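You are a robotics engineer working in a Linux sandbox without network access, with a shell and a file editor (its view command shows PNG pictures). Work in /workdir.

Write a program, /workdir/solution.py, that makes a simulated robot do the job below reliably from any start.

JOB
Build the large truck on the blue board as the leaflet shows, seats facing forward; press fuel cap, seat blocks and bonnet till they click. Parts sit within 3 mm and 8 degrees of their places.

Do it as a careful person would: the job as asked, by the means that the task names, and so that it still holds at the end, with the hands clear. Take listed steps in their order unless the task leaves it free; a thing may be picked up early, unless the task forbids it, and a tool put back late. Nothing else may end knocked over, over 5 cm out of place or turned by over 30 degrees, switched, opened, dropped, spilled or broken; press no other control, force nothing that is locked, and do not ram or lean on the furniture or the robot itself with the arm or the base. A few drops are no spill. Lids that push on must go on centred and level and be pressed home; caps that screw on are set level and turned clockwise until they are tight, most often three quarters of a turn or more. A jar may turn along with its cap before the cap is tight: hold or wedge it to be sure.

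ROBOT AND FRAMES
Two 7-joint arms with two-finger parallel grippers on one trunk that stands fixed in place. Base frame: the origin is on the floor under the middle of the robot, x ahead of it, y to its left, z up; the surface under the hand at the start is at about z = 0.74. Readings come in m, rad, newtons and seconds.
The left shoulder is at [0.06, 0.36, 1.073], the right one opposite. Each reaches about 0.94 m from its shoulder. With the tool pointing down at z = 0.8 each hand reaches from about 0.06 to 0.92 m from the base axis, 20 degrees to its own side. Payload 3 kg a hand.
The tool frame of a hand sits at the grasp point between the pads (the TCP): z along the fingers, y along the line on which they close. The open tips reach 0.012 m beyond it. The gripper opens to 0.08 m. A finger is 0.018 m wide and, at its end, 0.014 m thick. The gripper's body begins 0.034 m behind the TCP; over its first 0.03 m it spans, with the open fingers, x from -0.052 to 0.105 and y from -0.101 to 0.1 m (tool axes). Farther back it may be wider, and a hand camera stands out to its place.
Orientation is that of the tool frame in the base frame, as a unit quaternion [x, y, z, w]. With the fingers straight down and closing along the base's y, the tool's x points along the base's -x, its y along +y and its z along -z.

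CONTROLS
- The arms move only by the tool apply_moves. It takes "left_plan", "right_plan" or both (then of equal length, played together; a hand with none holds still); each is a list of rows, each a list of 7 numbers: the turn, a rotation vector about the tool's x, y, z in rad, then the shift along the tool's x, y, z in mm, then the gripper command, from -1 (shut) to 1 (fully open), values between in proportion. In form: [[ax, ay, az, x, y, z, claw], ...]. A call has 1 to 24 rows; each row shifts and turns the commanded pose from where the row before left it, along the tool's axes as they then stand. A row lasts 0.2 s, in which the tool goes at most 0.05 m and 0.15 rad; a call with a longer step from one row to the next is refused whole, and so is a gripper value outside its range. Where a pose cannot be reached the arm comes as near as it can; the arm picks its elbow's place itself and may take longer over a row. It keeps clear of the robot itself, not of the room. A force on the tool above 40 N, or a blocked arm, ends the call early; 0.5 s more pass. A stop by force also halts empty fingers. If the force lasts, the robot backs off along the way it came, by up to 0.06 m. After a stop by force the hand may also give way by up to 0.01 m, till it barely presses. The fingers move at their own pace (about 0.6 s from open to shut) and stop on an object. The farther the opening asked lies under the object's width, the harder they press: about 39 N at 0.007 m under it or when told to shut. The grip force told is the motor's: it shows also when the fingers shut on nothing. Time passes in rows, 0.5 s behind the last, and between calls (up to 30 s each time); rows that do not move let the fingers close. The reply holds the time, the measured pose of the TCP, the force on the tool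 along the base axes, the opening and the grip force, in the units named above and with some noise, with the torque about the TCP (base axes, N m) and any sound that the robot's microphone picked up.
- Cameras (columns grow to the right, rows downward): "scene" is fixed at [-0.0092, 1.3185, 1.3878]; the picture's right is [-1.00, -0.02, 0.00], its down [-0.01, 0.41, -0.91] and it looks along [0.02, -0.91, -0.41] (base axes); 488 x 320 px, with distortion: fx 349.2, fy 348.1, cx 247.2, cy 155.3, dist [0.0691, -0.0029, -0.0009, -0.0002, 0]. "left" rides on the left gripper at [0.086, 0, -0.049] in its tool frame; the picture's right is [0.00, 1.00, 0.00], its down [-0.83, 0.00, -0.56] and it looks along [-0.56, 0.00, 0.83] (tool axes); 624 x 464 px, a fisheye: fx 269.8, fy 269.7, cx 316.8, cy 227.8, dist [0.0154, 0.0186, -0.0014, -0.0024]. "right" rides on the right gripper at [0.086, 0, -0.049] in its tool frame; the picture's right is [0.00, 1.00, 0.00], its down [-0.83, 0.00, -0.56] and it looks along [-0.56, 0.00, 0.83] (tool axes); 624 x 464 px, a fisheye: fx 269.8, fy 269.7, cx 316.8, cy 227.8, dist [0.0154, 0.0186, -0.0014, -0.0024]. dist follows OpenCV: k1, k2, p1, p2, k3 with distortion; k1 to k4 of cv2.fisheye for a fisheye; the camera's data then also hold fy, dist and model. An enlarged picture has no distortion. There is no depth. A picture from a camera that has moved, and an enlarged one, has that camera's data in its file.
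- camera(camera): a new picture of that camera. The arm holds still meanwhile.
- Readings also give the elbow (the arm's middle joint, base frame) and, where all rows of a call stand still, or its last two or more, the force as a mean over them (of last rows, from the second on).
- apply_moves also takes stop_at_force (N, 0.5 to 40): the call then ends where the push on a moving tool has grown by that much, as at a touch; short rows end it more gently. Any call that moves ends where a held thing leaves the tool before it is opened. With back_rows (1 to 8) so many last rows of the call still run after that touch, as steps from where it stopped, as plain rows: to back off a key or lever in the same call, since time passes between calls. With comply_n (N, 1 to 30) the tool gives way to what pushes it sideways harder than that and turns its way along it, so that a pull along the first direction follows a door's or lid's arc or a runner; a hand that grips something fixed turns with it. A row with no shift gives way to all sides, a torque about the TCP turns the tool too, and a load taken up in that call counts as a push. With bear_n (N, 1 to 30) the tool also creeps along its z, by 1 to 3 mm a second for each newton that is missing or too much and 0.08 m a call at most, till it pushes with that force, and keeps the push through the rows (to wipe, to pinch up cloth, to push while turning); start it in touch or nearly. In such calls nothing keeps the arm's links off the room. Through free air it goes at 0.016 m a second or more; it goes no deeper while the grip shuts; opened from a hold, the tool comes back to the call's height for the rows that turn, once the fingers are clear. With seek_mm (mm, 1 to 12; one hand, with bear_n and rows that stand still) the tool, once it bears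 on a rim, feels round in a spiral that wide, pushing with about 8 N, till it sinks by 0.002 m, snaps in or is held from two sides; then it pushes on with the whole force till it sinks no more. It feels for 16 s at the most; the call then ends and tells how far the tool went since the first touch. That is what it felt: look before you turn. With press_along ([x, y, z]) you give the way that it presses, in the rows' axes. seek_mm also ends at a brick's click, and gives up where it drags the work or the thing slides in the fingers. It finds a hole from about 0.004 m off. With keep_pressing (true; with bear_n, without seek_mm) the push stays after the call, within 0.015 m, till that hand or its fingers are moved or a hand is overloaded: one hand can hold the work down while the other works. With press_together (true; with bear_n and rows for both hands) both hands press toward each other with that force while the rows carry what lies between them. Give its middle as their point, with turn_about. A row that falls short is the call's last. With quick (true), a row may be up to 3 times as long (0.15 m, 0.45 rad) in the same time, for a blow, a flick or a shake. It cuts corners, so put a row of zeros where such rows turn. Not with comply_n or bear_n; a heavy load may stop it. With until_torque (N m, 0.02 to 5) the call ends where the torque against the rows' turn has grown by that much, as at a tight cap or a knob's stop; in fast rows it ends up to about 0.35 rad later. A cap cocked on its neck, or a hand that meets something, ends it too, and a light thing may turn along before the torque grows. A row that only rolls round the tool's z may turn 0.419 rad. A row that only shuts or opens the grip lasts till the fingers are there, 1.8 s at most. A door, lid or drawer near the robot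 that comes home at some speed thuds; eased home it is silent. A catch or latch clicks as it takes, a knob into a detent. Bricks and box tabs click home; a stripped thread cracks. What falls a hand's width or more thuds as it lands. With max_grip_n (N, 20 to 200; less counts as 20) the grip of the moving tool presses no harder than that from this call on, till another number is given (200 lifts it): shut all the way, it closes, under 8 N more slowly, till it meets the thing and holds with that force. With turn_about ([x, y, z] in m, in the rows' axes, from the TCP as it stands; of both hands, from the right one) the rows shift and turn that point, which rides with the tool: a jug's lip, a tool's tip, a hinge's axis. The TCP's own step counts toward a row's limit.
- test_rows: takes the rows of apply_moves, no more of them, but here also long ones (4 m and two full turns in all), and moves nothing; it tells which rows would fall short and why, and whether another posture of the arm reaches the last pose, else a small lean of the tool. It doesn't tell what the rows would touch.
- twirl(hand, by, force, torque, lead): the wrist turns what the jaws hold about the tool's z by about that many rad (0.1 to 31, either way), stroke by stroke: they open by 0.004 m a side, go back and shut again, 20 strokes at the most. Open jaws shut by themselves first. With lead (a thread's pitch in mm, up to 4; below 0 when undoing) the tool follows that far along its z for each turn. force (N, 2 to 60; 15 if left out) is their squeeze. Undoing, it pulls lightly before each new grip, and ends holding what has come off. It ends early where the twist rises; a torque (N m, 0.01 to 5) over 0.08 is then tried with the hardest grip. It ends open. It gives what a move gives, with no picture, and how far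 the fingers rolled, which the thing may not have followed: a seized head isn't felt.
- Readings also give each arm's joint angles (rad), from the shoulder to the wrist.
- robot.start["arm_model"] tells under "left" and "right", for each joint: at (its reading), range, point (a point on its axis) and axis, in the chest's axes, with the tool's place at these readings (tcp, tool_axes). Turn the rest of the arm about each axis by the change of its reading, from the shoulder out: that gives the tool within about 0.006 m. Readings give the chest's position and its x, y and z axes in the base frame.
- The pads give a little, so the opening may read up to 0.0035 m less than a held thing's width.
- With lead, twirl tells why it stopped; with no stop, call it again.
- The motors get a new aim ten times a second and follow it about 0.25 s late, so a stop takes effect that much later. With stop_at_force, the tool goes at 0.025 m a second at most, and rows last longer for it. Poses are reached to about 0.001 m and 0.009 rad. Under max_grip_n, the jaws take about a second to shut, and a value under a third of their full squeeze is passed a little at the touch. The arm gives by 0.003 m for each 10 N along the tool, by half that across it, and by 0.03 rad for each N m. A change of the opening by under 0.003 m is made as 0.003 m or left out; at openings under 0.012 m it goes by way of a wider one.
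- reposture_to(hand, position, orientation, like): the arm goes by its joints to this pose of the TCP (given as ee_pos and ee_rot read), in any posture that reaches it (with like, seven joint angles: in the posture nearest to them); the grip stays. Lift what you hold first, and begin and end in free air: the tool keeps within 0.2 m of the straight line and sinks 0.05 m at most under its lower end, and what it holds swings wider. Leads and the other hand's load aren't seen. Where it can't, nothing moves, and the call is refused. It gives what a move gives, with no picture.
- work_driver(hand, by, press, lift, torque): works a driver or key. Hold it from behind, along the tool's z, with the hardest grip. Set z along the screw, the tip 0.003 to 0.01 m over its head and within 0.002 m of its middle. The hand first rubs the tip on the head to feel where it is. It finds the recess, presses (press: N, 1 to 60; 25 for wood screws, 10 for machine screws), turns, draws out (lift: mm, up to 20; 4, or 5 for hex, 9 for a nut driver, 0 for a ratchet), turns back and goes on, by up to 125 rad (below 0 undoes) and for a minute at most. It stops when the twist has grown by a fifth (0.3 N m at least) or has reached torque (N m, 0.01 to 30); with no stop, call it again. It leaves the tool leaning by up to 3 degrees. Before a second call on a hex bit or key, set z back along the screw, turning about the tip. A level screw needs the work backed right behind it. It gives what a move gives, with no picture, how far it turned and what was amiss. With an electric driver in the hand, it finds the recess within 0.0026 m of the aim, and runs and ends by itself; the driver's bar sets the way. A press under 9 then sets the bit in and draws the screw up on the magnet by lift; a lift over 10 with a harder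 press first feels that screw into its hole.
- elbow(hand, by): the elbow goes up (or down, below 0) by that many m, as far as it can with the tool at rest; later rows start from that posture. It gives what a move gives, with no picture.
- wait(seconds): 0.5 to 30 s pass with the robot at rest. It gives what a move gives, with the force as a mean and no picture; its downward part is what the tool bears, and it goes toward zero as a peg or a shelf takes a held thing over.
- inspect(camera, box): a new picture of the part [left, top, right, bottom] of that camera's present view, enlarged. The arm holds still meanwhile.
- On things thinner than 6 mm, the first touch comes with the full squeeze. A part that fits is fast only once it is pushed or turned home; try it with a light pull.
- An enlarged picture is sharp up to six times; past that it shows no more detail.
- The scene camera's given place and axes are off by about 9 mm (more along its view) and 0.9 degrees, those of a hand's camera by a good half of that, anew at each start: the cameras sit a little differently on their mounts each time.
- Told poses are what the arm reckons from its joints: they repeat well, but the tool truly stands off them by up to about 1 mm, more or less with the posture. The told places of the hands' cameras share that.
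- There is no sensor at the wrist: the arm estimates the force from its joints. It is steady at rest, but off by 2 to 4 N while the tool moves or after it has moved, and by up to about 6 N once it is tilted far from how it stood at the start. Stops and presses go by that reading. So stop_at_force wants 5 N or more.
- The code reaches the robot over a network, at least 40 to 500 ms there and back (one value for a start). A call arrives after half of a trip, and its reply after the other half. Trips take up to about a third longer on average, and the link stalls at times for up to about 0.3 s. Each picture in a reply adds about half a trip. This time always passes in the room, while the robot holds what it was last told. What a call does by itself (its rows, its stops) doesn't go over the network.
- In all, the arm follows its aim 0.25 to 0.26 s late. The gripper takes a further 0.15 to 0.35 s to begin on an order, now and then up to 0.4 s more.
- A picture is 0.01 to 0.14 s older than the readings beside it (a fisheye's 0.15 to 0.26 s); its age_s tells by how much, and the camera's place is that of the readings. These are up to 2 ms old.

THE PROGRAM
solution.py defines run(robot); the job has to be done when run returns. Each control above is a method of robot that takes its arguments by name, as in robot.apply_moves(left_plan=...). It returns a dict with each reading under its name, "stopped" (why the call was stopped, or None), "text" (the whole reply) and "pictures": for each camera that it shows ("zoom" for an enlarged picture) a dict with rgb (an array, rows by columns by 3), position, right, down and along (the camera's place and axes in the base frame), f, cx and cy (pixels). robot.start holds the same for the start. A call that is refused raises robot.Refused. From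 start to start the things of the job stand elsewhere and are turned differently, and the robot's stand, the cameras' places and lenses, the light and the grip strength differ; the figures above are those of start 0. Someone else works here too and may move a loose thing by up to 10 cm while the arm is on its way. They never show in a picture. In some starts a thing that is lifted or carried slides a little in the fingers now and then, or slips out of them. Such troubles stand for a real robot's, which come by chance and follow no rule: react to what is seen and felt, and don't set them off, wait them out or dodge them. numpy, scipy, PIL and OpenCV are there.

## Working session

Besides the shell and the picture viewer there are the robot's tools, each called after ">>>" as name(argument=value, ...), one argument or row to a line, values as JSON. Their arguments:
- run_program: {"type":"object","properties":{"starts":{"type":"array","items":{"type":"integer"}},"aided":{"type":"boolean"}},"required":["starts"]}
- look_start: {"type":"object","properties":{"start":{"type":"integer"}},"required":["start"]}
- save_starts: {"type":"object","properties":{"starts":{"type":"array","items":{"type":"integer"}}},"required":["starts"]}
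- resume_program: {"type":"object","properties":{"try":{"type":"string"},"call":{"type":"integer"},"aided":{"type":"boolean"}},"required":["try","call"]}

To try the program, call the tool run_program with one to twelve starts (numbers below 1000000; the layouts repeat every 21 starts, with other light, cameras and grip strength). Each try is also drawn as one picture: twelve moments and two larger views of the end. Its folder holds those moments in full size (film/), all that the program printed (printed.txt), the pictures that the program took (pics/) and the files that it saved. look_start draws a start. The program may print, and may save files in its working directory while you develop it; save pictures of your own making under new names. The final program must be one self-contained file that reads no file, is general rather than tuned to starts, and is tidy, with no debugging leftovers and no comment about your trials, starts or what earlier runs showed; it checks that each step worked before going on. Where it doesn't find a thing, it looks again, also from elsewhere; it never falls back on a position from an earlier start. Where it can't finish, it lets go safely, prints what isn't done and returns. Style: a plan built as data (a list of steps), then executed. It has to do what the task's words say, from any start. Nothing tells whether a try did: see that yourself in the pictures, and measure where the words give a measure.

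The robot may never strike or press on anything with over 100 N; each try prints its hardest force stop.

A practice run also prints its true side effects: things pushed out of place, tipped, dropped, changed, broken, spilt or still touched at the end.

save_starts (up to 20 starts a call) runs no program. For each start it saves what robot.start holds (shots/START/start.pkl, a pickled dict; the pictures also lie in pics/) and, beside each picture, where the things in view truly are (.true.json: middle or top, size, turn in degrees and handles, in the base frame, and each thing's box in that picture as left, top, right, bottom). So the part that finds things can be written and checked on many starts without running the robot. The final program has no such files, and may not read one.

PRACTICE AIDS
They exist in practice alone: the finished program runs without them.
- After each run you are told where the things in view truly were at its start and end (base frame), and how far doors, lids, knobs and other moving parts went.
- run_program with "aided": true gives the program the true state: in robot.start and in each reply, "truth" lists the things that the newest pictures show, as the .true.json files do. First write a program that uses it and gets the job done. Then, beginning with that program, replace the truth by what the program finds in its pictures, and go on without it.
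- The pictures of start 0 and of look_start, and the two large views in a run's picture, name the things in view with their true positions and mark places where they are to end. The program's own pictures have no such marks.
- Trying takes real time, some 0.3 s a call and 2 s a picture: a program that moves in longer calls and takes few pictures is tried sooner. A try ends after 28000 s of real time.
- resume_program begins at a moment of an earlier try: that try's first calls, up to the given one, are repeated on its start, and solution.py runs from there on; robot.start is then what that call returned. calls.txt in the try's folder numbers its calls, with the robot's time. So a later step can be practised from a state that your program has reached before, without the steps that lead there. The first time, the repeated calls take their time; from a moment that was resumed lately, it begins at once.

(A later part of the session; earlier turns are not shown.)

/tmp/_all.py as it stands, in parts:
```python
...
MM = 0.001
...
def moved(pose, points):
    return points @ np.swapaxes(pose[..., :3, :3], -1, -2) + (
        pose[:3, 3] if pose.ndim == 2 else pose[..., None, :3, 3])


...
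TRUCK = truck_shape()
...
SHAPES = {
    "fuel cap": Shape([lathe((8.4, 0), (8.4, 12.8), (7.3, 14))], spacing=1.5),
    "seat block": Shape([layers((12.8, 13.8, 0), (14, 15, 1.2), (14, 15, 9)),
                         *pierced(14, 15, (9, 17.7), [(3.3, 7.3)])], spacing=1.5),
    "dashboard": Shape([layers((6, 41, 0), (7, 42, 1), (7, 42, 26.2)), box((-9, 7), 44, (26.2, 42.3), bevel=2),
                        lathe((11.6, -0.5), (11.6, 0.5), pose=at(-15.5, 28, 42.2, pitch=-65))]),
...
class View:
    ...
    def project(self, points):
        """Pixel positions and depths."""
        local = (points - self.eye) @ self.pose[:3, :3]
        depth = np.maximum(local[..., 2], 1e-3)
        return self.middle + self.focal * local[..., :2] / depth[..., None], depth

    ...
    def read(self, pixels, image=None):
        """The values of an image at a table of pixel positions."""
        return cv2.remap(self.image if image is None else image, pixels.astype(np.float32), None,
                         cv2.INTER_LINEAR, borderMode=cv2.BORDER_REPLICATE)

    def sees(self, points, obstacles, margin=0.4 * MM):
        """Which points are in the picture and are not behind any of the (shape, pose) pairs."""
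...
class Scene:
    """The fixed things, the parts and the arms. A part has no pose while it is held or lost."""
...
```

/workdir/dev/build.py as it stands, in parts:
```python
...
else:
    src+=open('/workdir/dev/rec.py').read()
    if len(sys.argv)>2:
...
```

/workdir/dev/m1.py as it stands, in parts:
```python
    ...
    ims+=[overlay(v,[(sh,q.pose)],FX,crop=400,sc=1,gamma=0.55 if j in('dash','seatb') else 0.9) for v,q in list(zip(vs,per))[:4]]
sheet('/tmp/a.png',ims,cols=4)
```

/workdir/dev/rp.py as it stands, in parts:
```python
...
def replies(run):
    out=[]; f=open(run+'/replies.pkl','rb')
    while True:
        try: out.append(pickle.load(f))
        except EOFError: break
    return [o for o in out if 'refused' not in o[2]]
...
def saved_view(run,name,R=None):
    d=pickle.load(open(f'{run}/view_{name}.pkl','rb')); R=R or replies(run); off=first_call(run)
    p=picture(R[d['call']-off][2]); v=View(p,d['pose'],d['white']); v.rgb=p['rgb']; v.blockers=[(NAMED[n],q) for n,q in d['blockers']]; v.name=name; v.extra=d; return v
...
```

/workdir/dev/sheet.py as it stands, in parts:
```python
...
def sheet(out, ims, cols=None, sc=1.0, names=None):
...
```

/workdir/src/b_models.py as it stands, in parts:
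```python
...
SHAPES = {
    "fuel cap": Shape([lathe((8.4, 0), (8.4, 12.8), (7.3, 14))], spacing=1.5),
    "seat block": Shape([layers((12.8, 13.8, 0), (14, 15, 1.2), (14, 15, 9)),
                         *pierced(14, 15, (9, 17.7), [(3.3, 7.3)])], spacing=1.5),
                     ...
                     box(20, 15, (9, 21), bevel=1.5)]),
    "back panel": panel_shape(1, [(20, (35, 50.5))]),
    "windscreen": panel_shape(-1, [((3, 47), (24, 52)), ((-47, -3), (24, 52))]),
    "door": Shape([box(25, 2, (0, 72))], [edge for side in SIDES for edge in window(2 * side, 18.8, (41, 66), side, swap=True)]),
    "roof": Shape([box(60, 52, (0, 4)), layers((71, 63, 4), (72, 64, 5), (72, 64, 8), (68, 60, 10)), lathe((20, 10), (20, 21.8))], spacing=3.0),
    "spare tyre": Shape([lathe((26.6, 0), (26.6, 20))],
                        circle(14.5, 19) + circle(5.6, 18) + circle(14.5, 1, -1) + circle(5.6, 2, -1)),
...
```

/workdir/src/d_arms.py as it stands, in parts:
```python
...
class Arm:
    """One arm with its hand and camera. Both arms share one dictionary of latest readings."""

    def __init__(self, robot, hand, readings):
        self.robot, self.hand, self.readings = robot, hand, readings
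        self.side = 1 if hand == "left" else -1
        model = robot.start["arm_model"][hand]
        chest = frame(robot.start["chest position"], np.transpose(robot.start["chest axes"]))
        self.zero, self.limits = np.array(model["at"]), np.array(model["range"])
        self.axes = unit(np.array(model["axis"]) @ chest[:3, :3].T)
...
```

```bash
cd /workdir
cat > /tmp/t.py <<'E'
import sys; sys.path.insert(0,'/workdir/dev')
from rp import *
ims=[]
for run in ('runs/011_start5','runs/011_start7'):
    R=replies(run)
    ims+=[saved_view(run,'s%d'%k,R).rgb for k in (0,1,2,3,4,5,6,7,8,9)]
sheet('/tmp/a.png',ims,cols=5,sc=0.55)
import json
print(json.load(open('shots/5/pics/000_scene.true.json'))[:2] if isinstance(json.load(open('shots/5/pics/000_scene.true.json')),list) else list(json.load(open('shots/5/pics/000_scene.true.json')).items())[:2])
E
python /tmp/t.py | cut -c1-900
```

```text
[('time_s', 0.0), ('things', [{'name': 'black dashboard', 'centre': [0.26, 0.149, 0.767], 'size': [0.028, 0.088, 0.053], 'yaw': -174.0, 'tilt': 0, 'foot_top_z': [0.74, 0.793], 'box': [169, 189, 196, 207]}, {'name': 'green truck seat', 'centre': [0.33, 0.11, 0.771], 'size': [0.03, 0.032, 0.054], 'yaw': -7.0, 'tilt': 29, 'foot_top_z': [0.737, 0.806], 'box': [186, 174, 196, 182]}, {'name': 'green truck seat', 'centre': [0.593, -0.048, 0.76], 'size': [0.03, 0.032, 0.054], 'yaw': 19.0, 'tilt': 90, 'foot_top_z': [0.745, 0.775], 'box': [213, 120, 225, 128]}, {'name': 'green truck seat', 'centre': [0.28, 0.044, 0.765], 'size': [0.03, 0.032, 0.054], 'yaw': -155.0, 'tilt': 73, 'foot_top_z': [0.742, 0.787], 'box': [204, 179, 217, 192]}, {'name': 'green truck seat', 'centre': [0.277, -0.1, 0.76], 'size': [0.03, 0.032, 0.054], 'yaw': 159.0, 'tilt': 90, 'foot_top_z': [0.745, 0.775], 'box': [242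, 171, 
```

View /tmp/a.png

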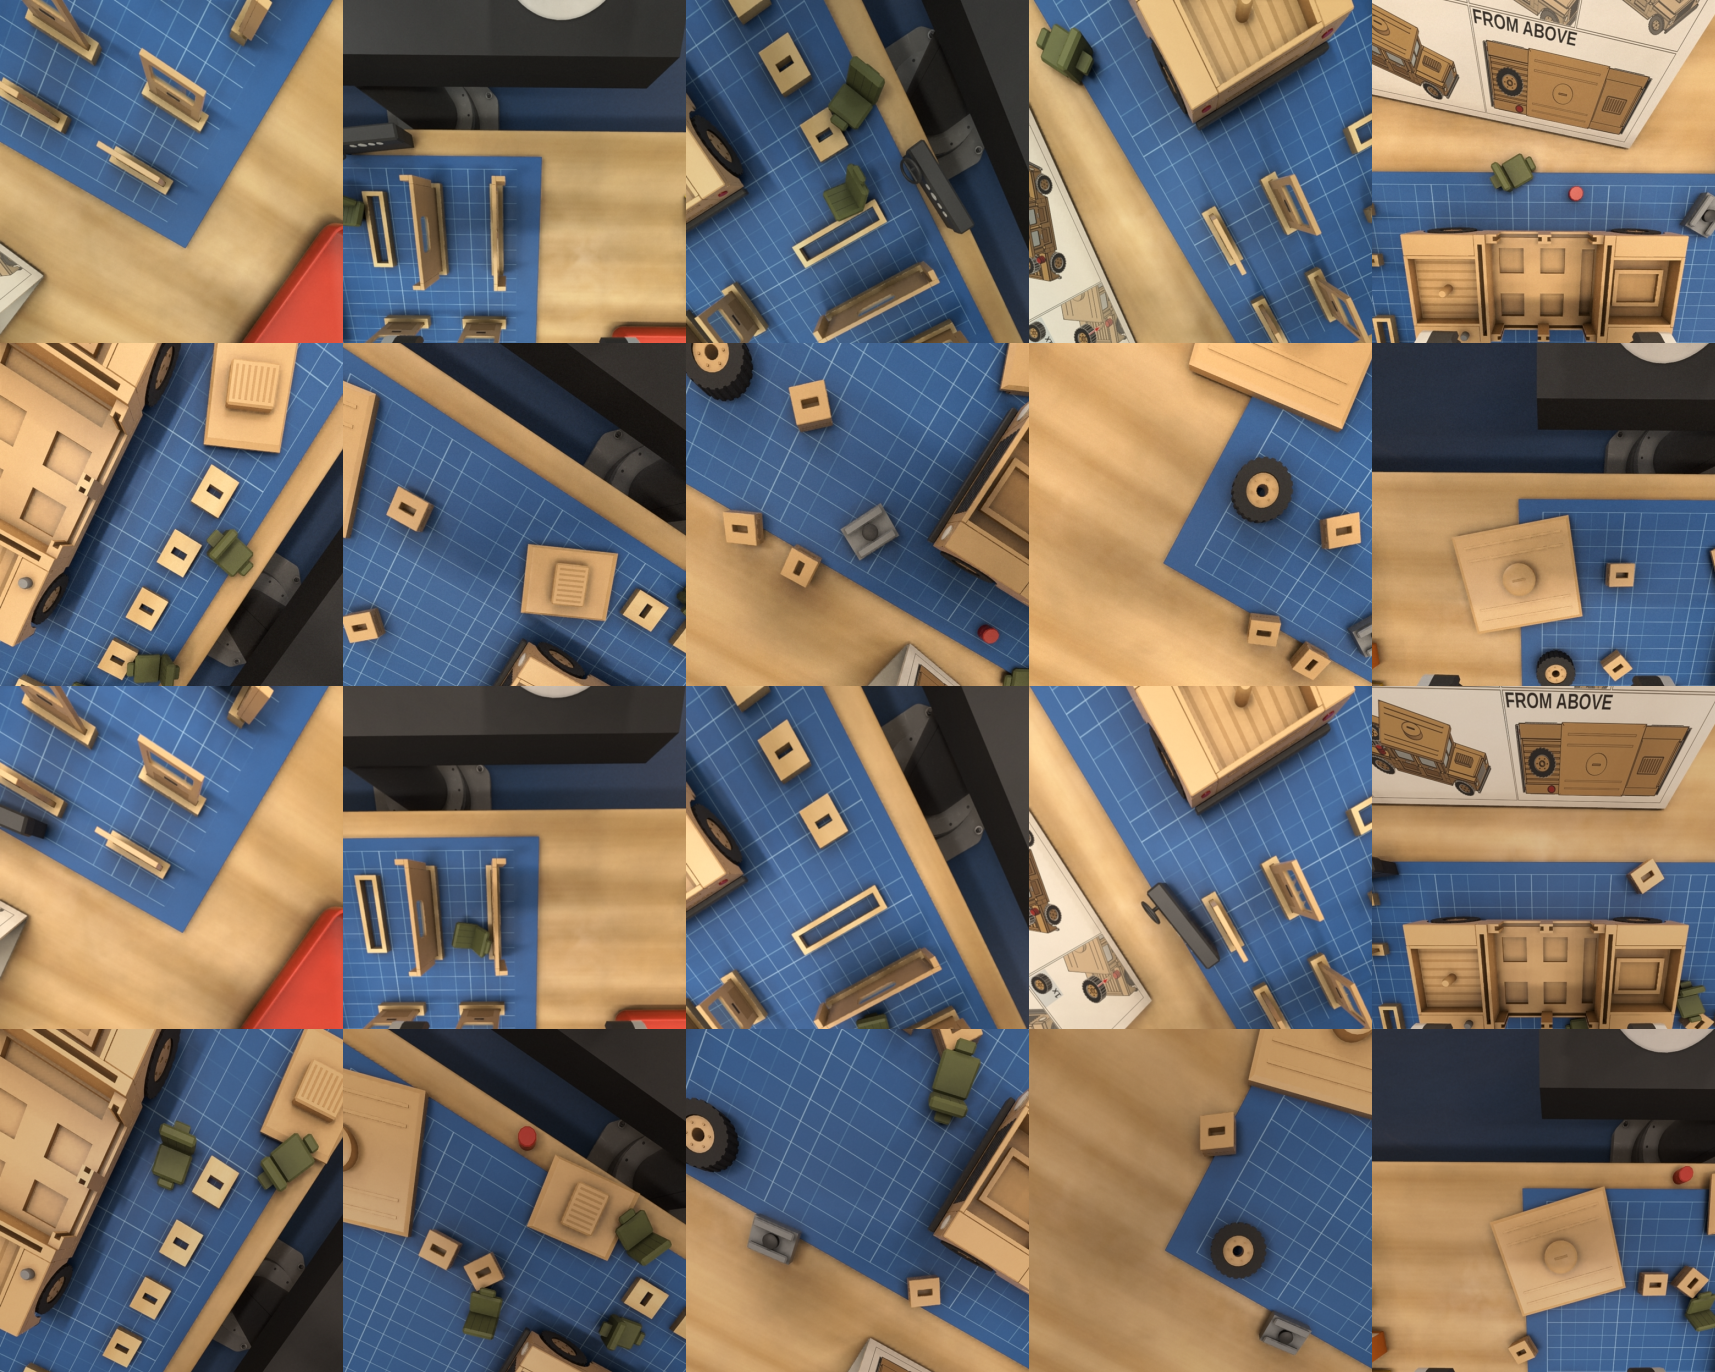

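```bash
cd /workdir; cat > dev/sv.py <<'E'
from rp import *
import json
RUNS={s:('runs/010_start%d' if s<2 else 'runs/011_start%d')%s for s in range(10)}
KIND={'black dashboard':'dashboard','green truck seat':'seat','grey engine block':'engine','truck windscreen':'windscreen','cab back panel':'back panel','cab door panel':'door','cab roof':'roof','large spare tyre':'spare tyre','red fuel cap':'fuel cap','slotted seat block':'seat block'}
def truth(s):
    out={}
    for c in ('scene','left','right'):
        for t in json.load(open(f'shots/{s}/pics/000_{c}.true.json'))['things']:
            out[tuple(t['centre'])]=(KIND.get(t['name'],'bonnet' if 'bonnet' in t['name'] else t['name']),np.array(t['centre']),t['yaw'],t.get('tilt',0))
    return list(out.values())
def survey_data(s):
    run=RUNS[s]; R=replies(run); st=pickle.load(open(run+'/cp_survey.pkl','rb'))
    class Rb: start=pickle.load(open(f'shots/{s}/start.pkl','rb'))
    sc=Scene(Rb); sc.site=st['site']; sc.arms[0].readings.update(st['readings'])
    for a,d in zip(sc.arms,st['arms']): a.__dict__.update(d)
    return sc,[saved_view(run,os.path.basename(f)[5:-4],R) for f in sorted(glob.glob(run+'/view_s*.pkl'))]
E
cat > /tmp/t.py <<'E'
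import sys; sys.path.insert(0,'/workdir/dev')
from sv import *
D={}
for s in range(10):
    sc,V=survey_data(s); T=truth(s)
    if s<3: print([t[0] for t in T if t[0] not in SHAPES],[t[0] for t in T].count('seat block'))
    T+=[('board',moved(sc.site,np.array([x,-.085,0])),0,0) for x in (-.17,0,.15)]+[('table',moved(sc.site,np.array([x,.05,0])),0,0) for x in (-.47,.5)]
    print(s,[np.round(a.white,2) for a in sc.arms],np.round([v.noise for v in V],3)[[0,-1]])
    for k,c,_,_ in T:
        if k not in ('seat','dashboard','engine','fuel cap','roof','seat block','board','table','spare tyre'): continue
        g=np.array([(x,y,0) for x in (-4,0,4) for y in (-4,0,4)])*MM+c+({'spare tyre':[.02,0,.01],'engine':[0,0,0]}.get(k,[0,0,0]))
        for v in V:
            if v.sees(g,[(TRUCK,sc.site)]).all():
                q=v.read(v.project(g)[0][None])[0]; w=q-v.white
                D.setdefault(k,[]).append(np.c_[w[:,0]-w[:,1],w[:,2]-w[:,1],q.mean(1)])
for k,d in D.items():
    d=np.vstack(d); print(k,*np.percentile(d,[3,15,50,85,97],axis=0).T)
E
python /tmp/t.py
```

```text
[] 1
0 [array([ 0.22,  0.03, -0.25], dtype=float32), array([ 0.23,  0.03, -0.26], dtype=float32)] [0.02 0.03]
[] 1
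1 [array([ 0.29,  0.05, -0.34], dtype=float32), array([ 0.27,  0.06, -0.32], dtype=float32)] [0.02 0.04]
[] 2
2 [array([ 0.2 ,  0.05, -0.25], dtype=float32), array([ 0.24,  0.04, -0.28], dtype=float32)] [0.02 0.03]
3 [array([ 0.24,  0.06, -0.31], dtype=float32), array([ 0.29,  0.06, -0.34], dtype=float32)] [0.02 0.01]
4 [array([ 0.26,  0.04, -0.3 ], dtype=float32), array([ 0.28,  0.04, -0.32], dtype=float32)] [0.03 0.04]
5 [array([ 0.22,  0.05, -0.27], dtype=float32), array([ 0.26,  0.04, -0.3 ], dtype=float32)] [0.02 0.03]
6 [array([ 0.23,  0.03, -0.25], dtype=float32), array([ 0.18,  0.04, -0.22], dtype=float32)] [0.03 0.04]
7 [array([ 0.23,  0.05, -0.28], dtype=float32), array([ 0.25,  0.03, -0.29], dtype=float32)] [0.02 0.02]
8 [array([ 0.23,  0.04, -0.26], dtype=float32), array([ 0.21,  0.05, -0.25], dtype=float32)] [0.04 0.02]
9 [array([ 0.27,  0.03, -0.3 ], dtype=float32), array([ 0.21,  0.05, -0.26], dtype=float32)] [0.03 0.02]
dashboard [-0.38 -0.21 -0.17 -0.13 -0.01] [0.06 0.26 0.29 0.38 0.58] [3.33 3.86 4.17 4.45 4.73]
seat [-0.24 -0.23 -0.21 -0.19 -0.18] [-0.13 -0.08 -0.02  0.01  0.04] [3.51 3.96 4.24 4.5  4.69]
engine [-0.2  -0.19 -0.17 -0.15 -0.13] [0.25 0.26 0.29 0.31 0.32] [3.43 3.89 4.21 4.42 4.66]
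roof [-0.01 -0.    0.01  0.03  0.05] [-0.07 -0.05 -0.02  0.01  0.03] [4.78 4.87 4.97 5.08 5.2 ]
spare tyre [-0.19 -0.17 -0.16 -0.13 -0.1 ] [0.2  0.26 0.29 0.31 0.32] [3.77 3.87 4.02 4.21 4.27]
fuel cap [0.41 0.5  0.71 0.76 0.84] [0.16 0.19 0.23 0.25 0.43] [3.86 4.26 4.5  4.78 4.98]
seat block [-0.05 -0.01  0.01  0.06  0.12] [-0.23 -0.08 -0.01  0.04  0.15] [3.81 4.08 4.79 5.14 5.25]
board [-0.64 -0.6  -0.53 -0.48 -0.41] [0.52 0.6  0.67 0.71 0.74] [4.12 4.36 4.57 4.79 4.97]
table [-0.02 -0.01  0.    0.02  0.04] [-0.09 -0.06 -0.03 -0.01  0.01] [4.73 4.81 4.94 5.13 5.21]
```

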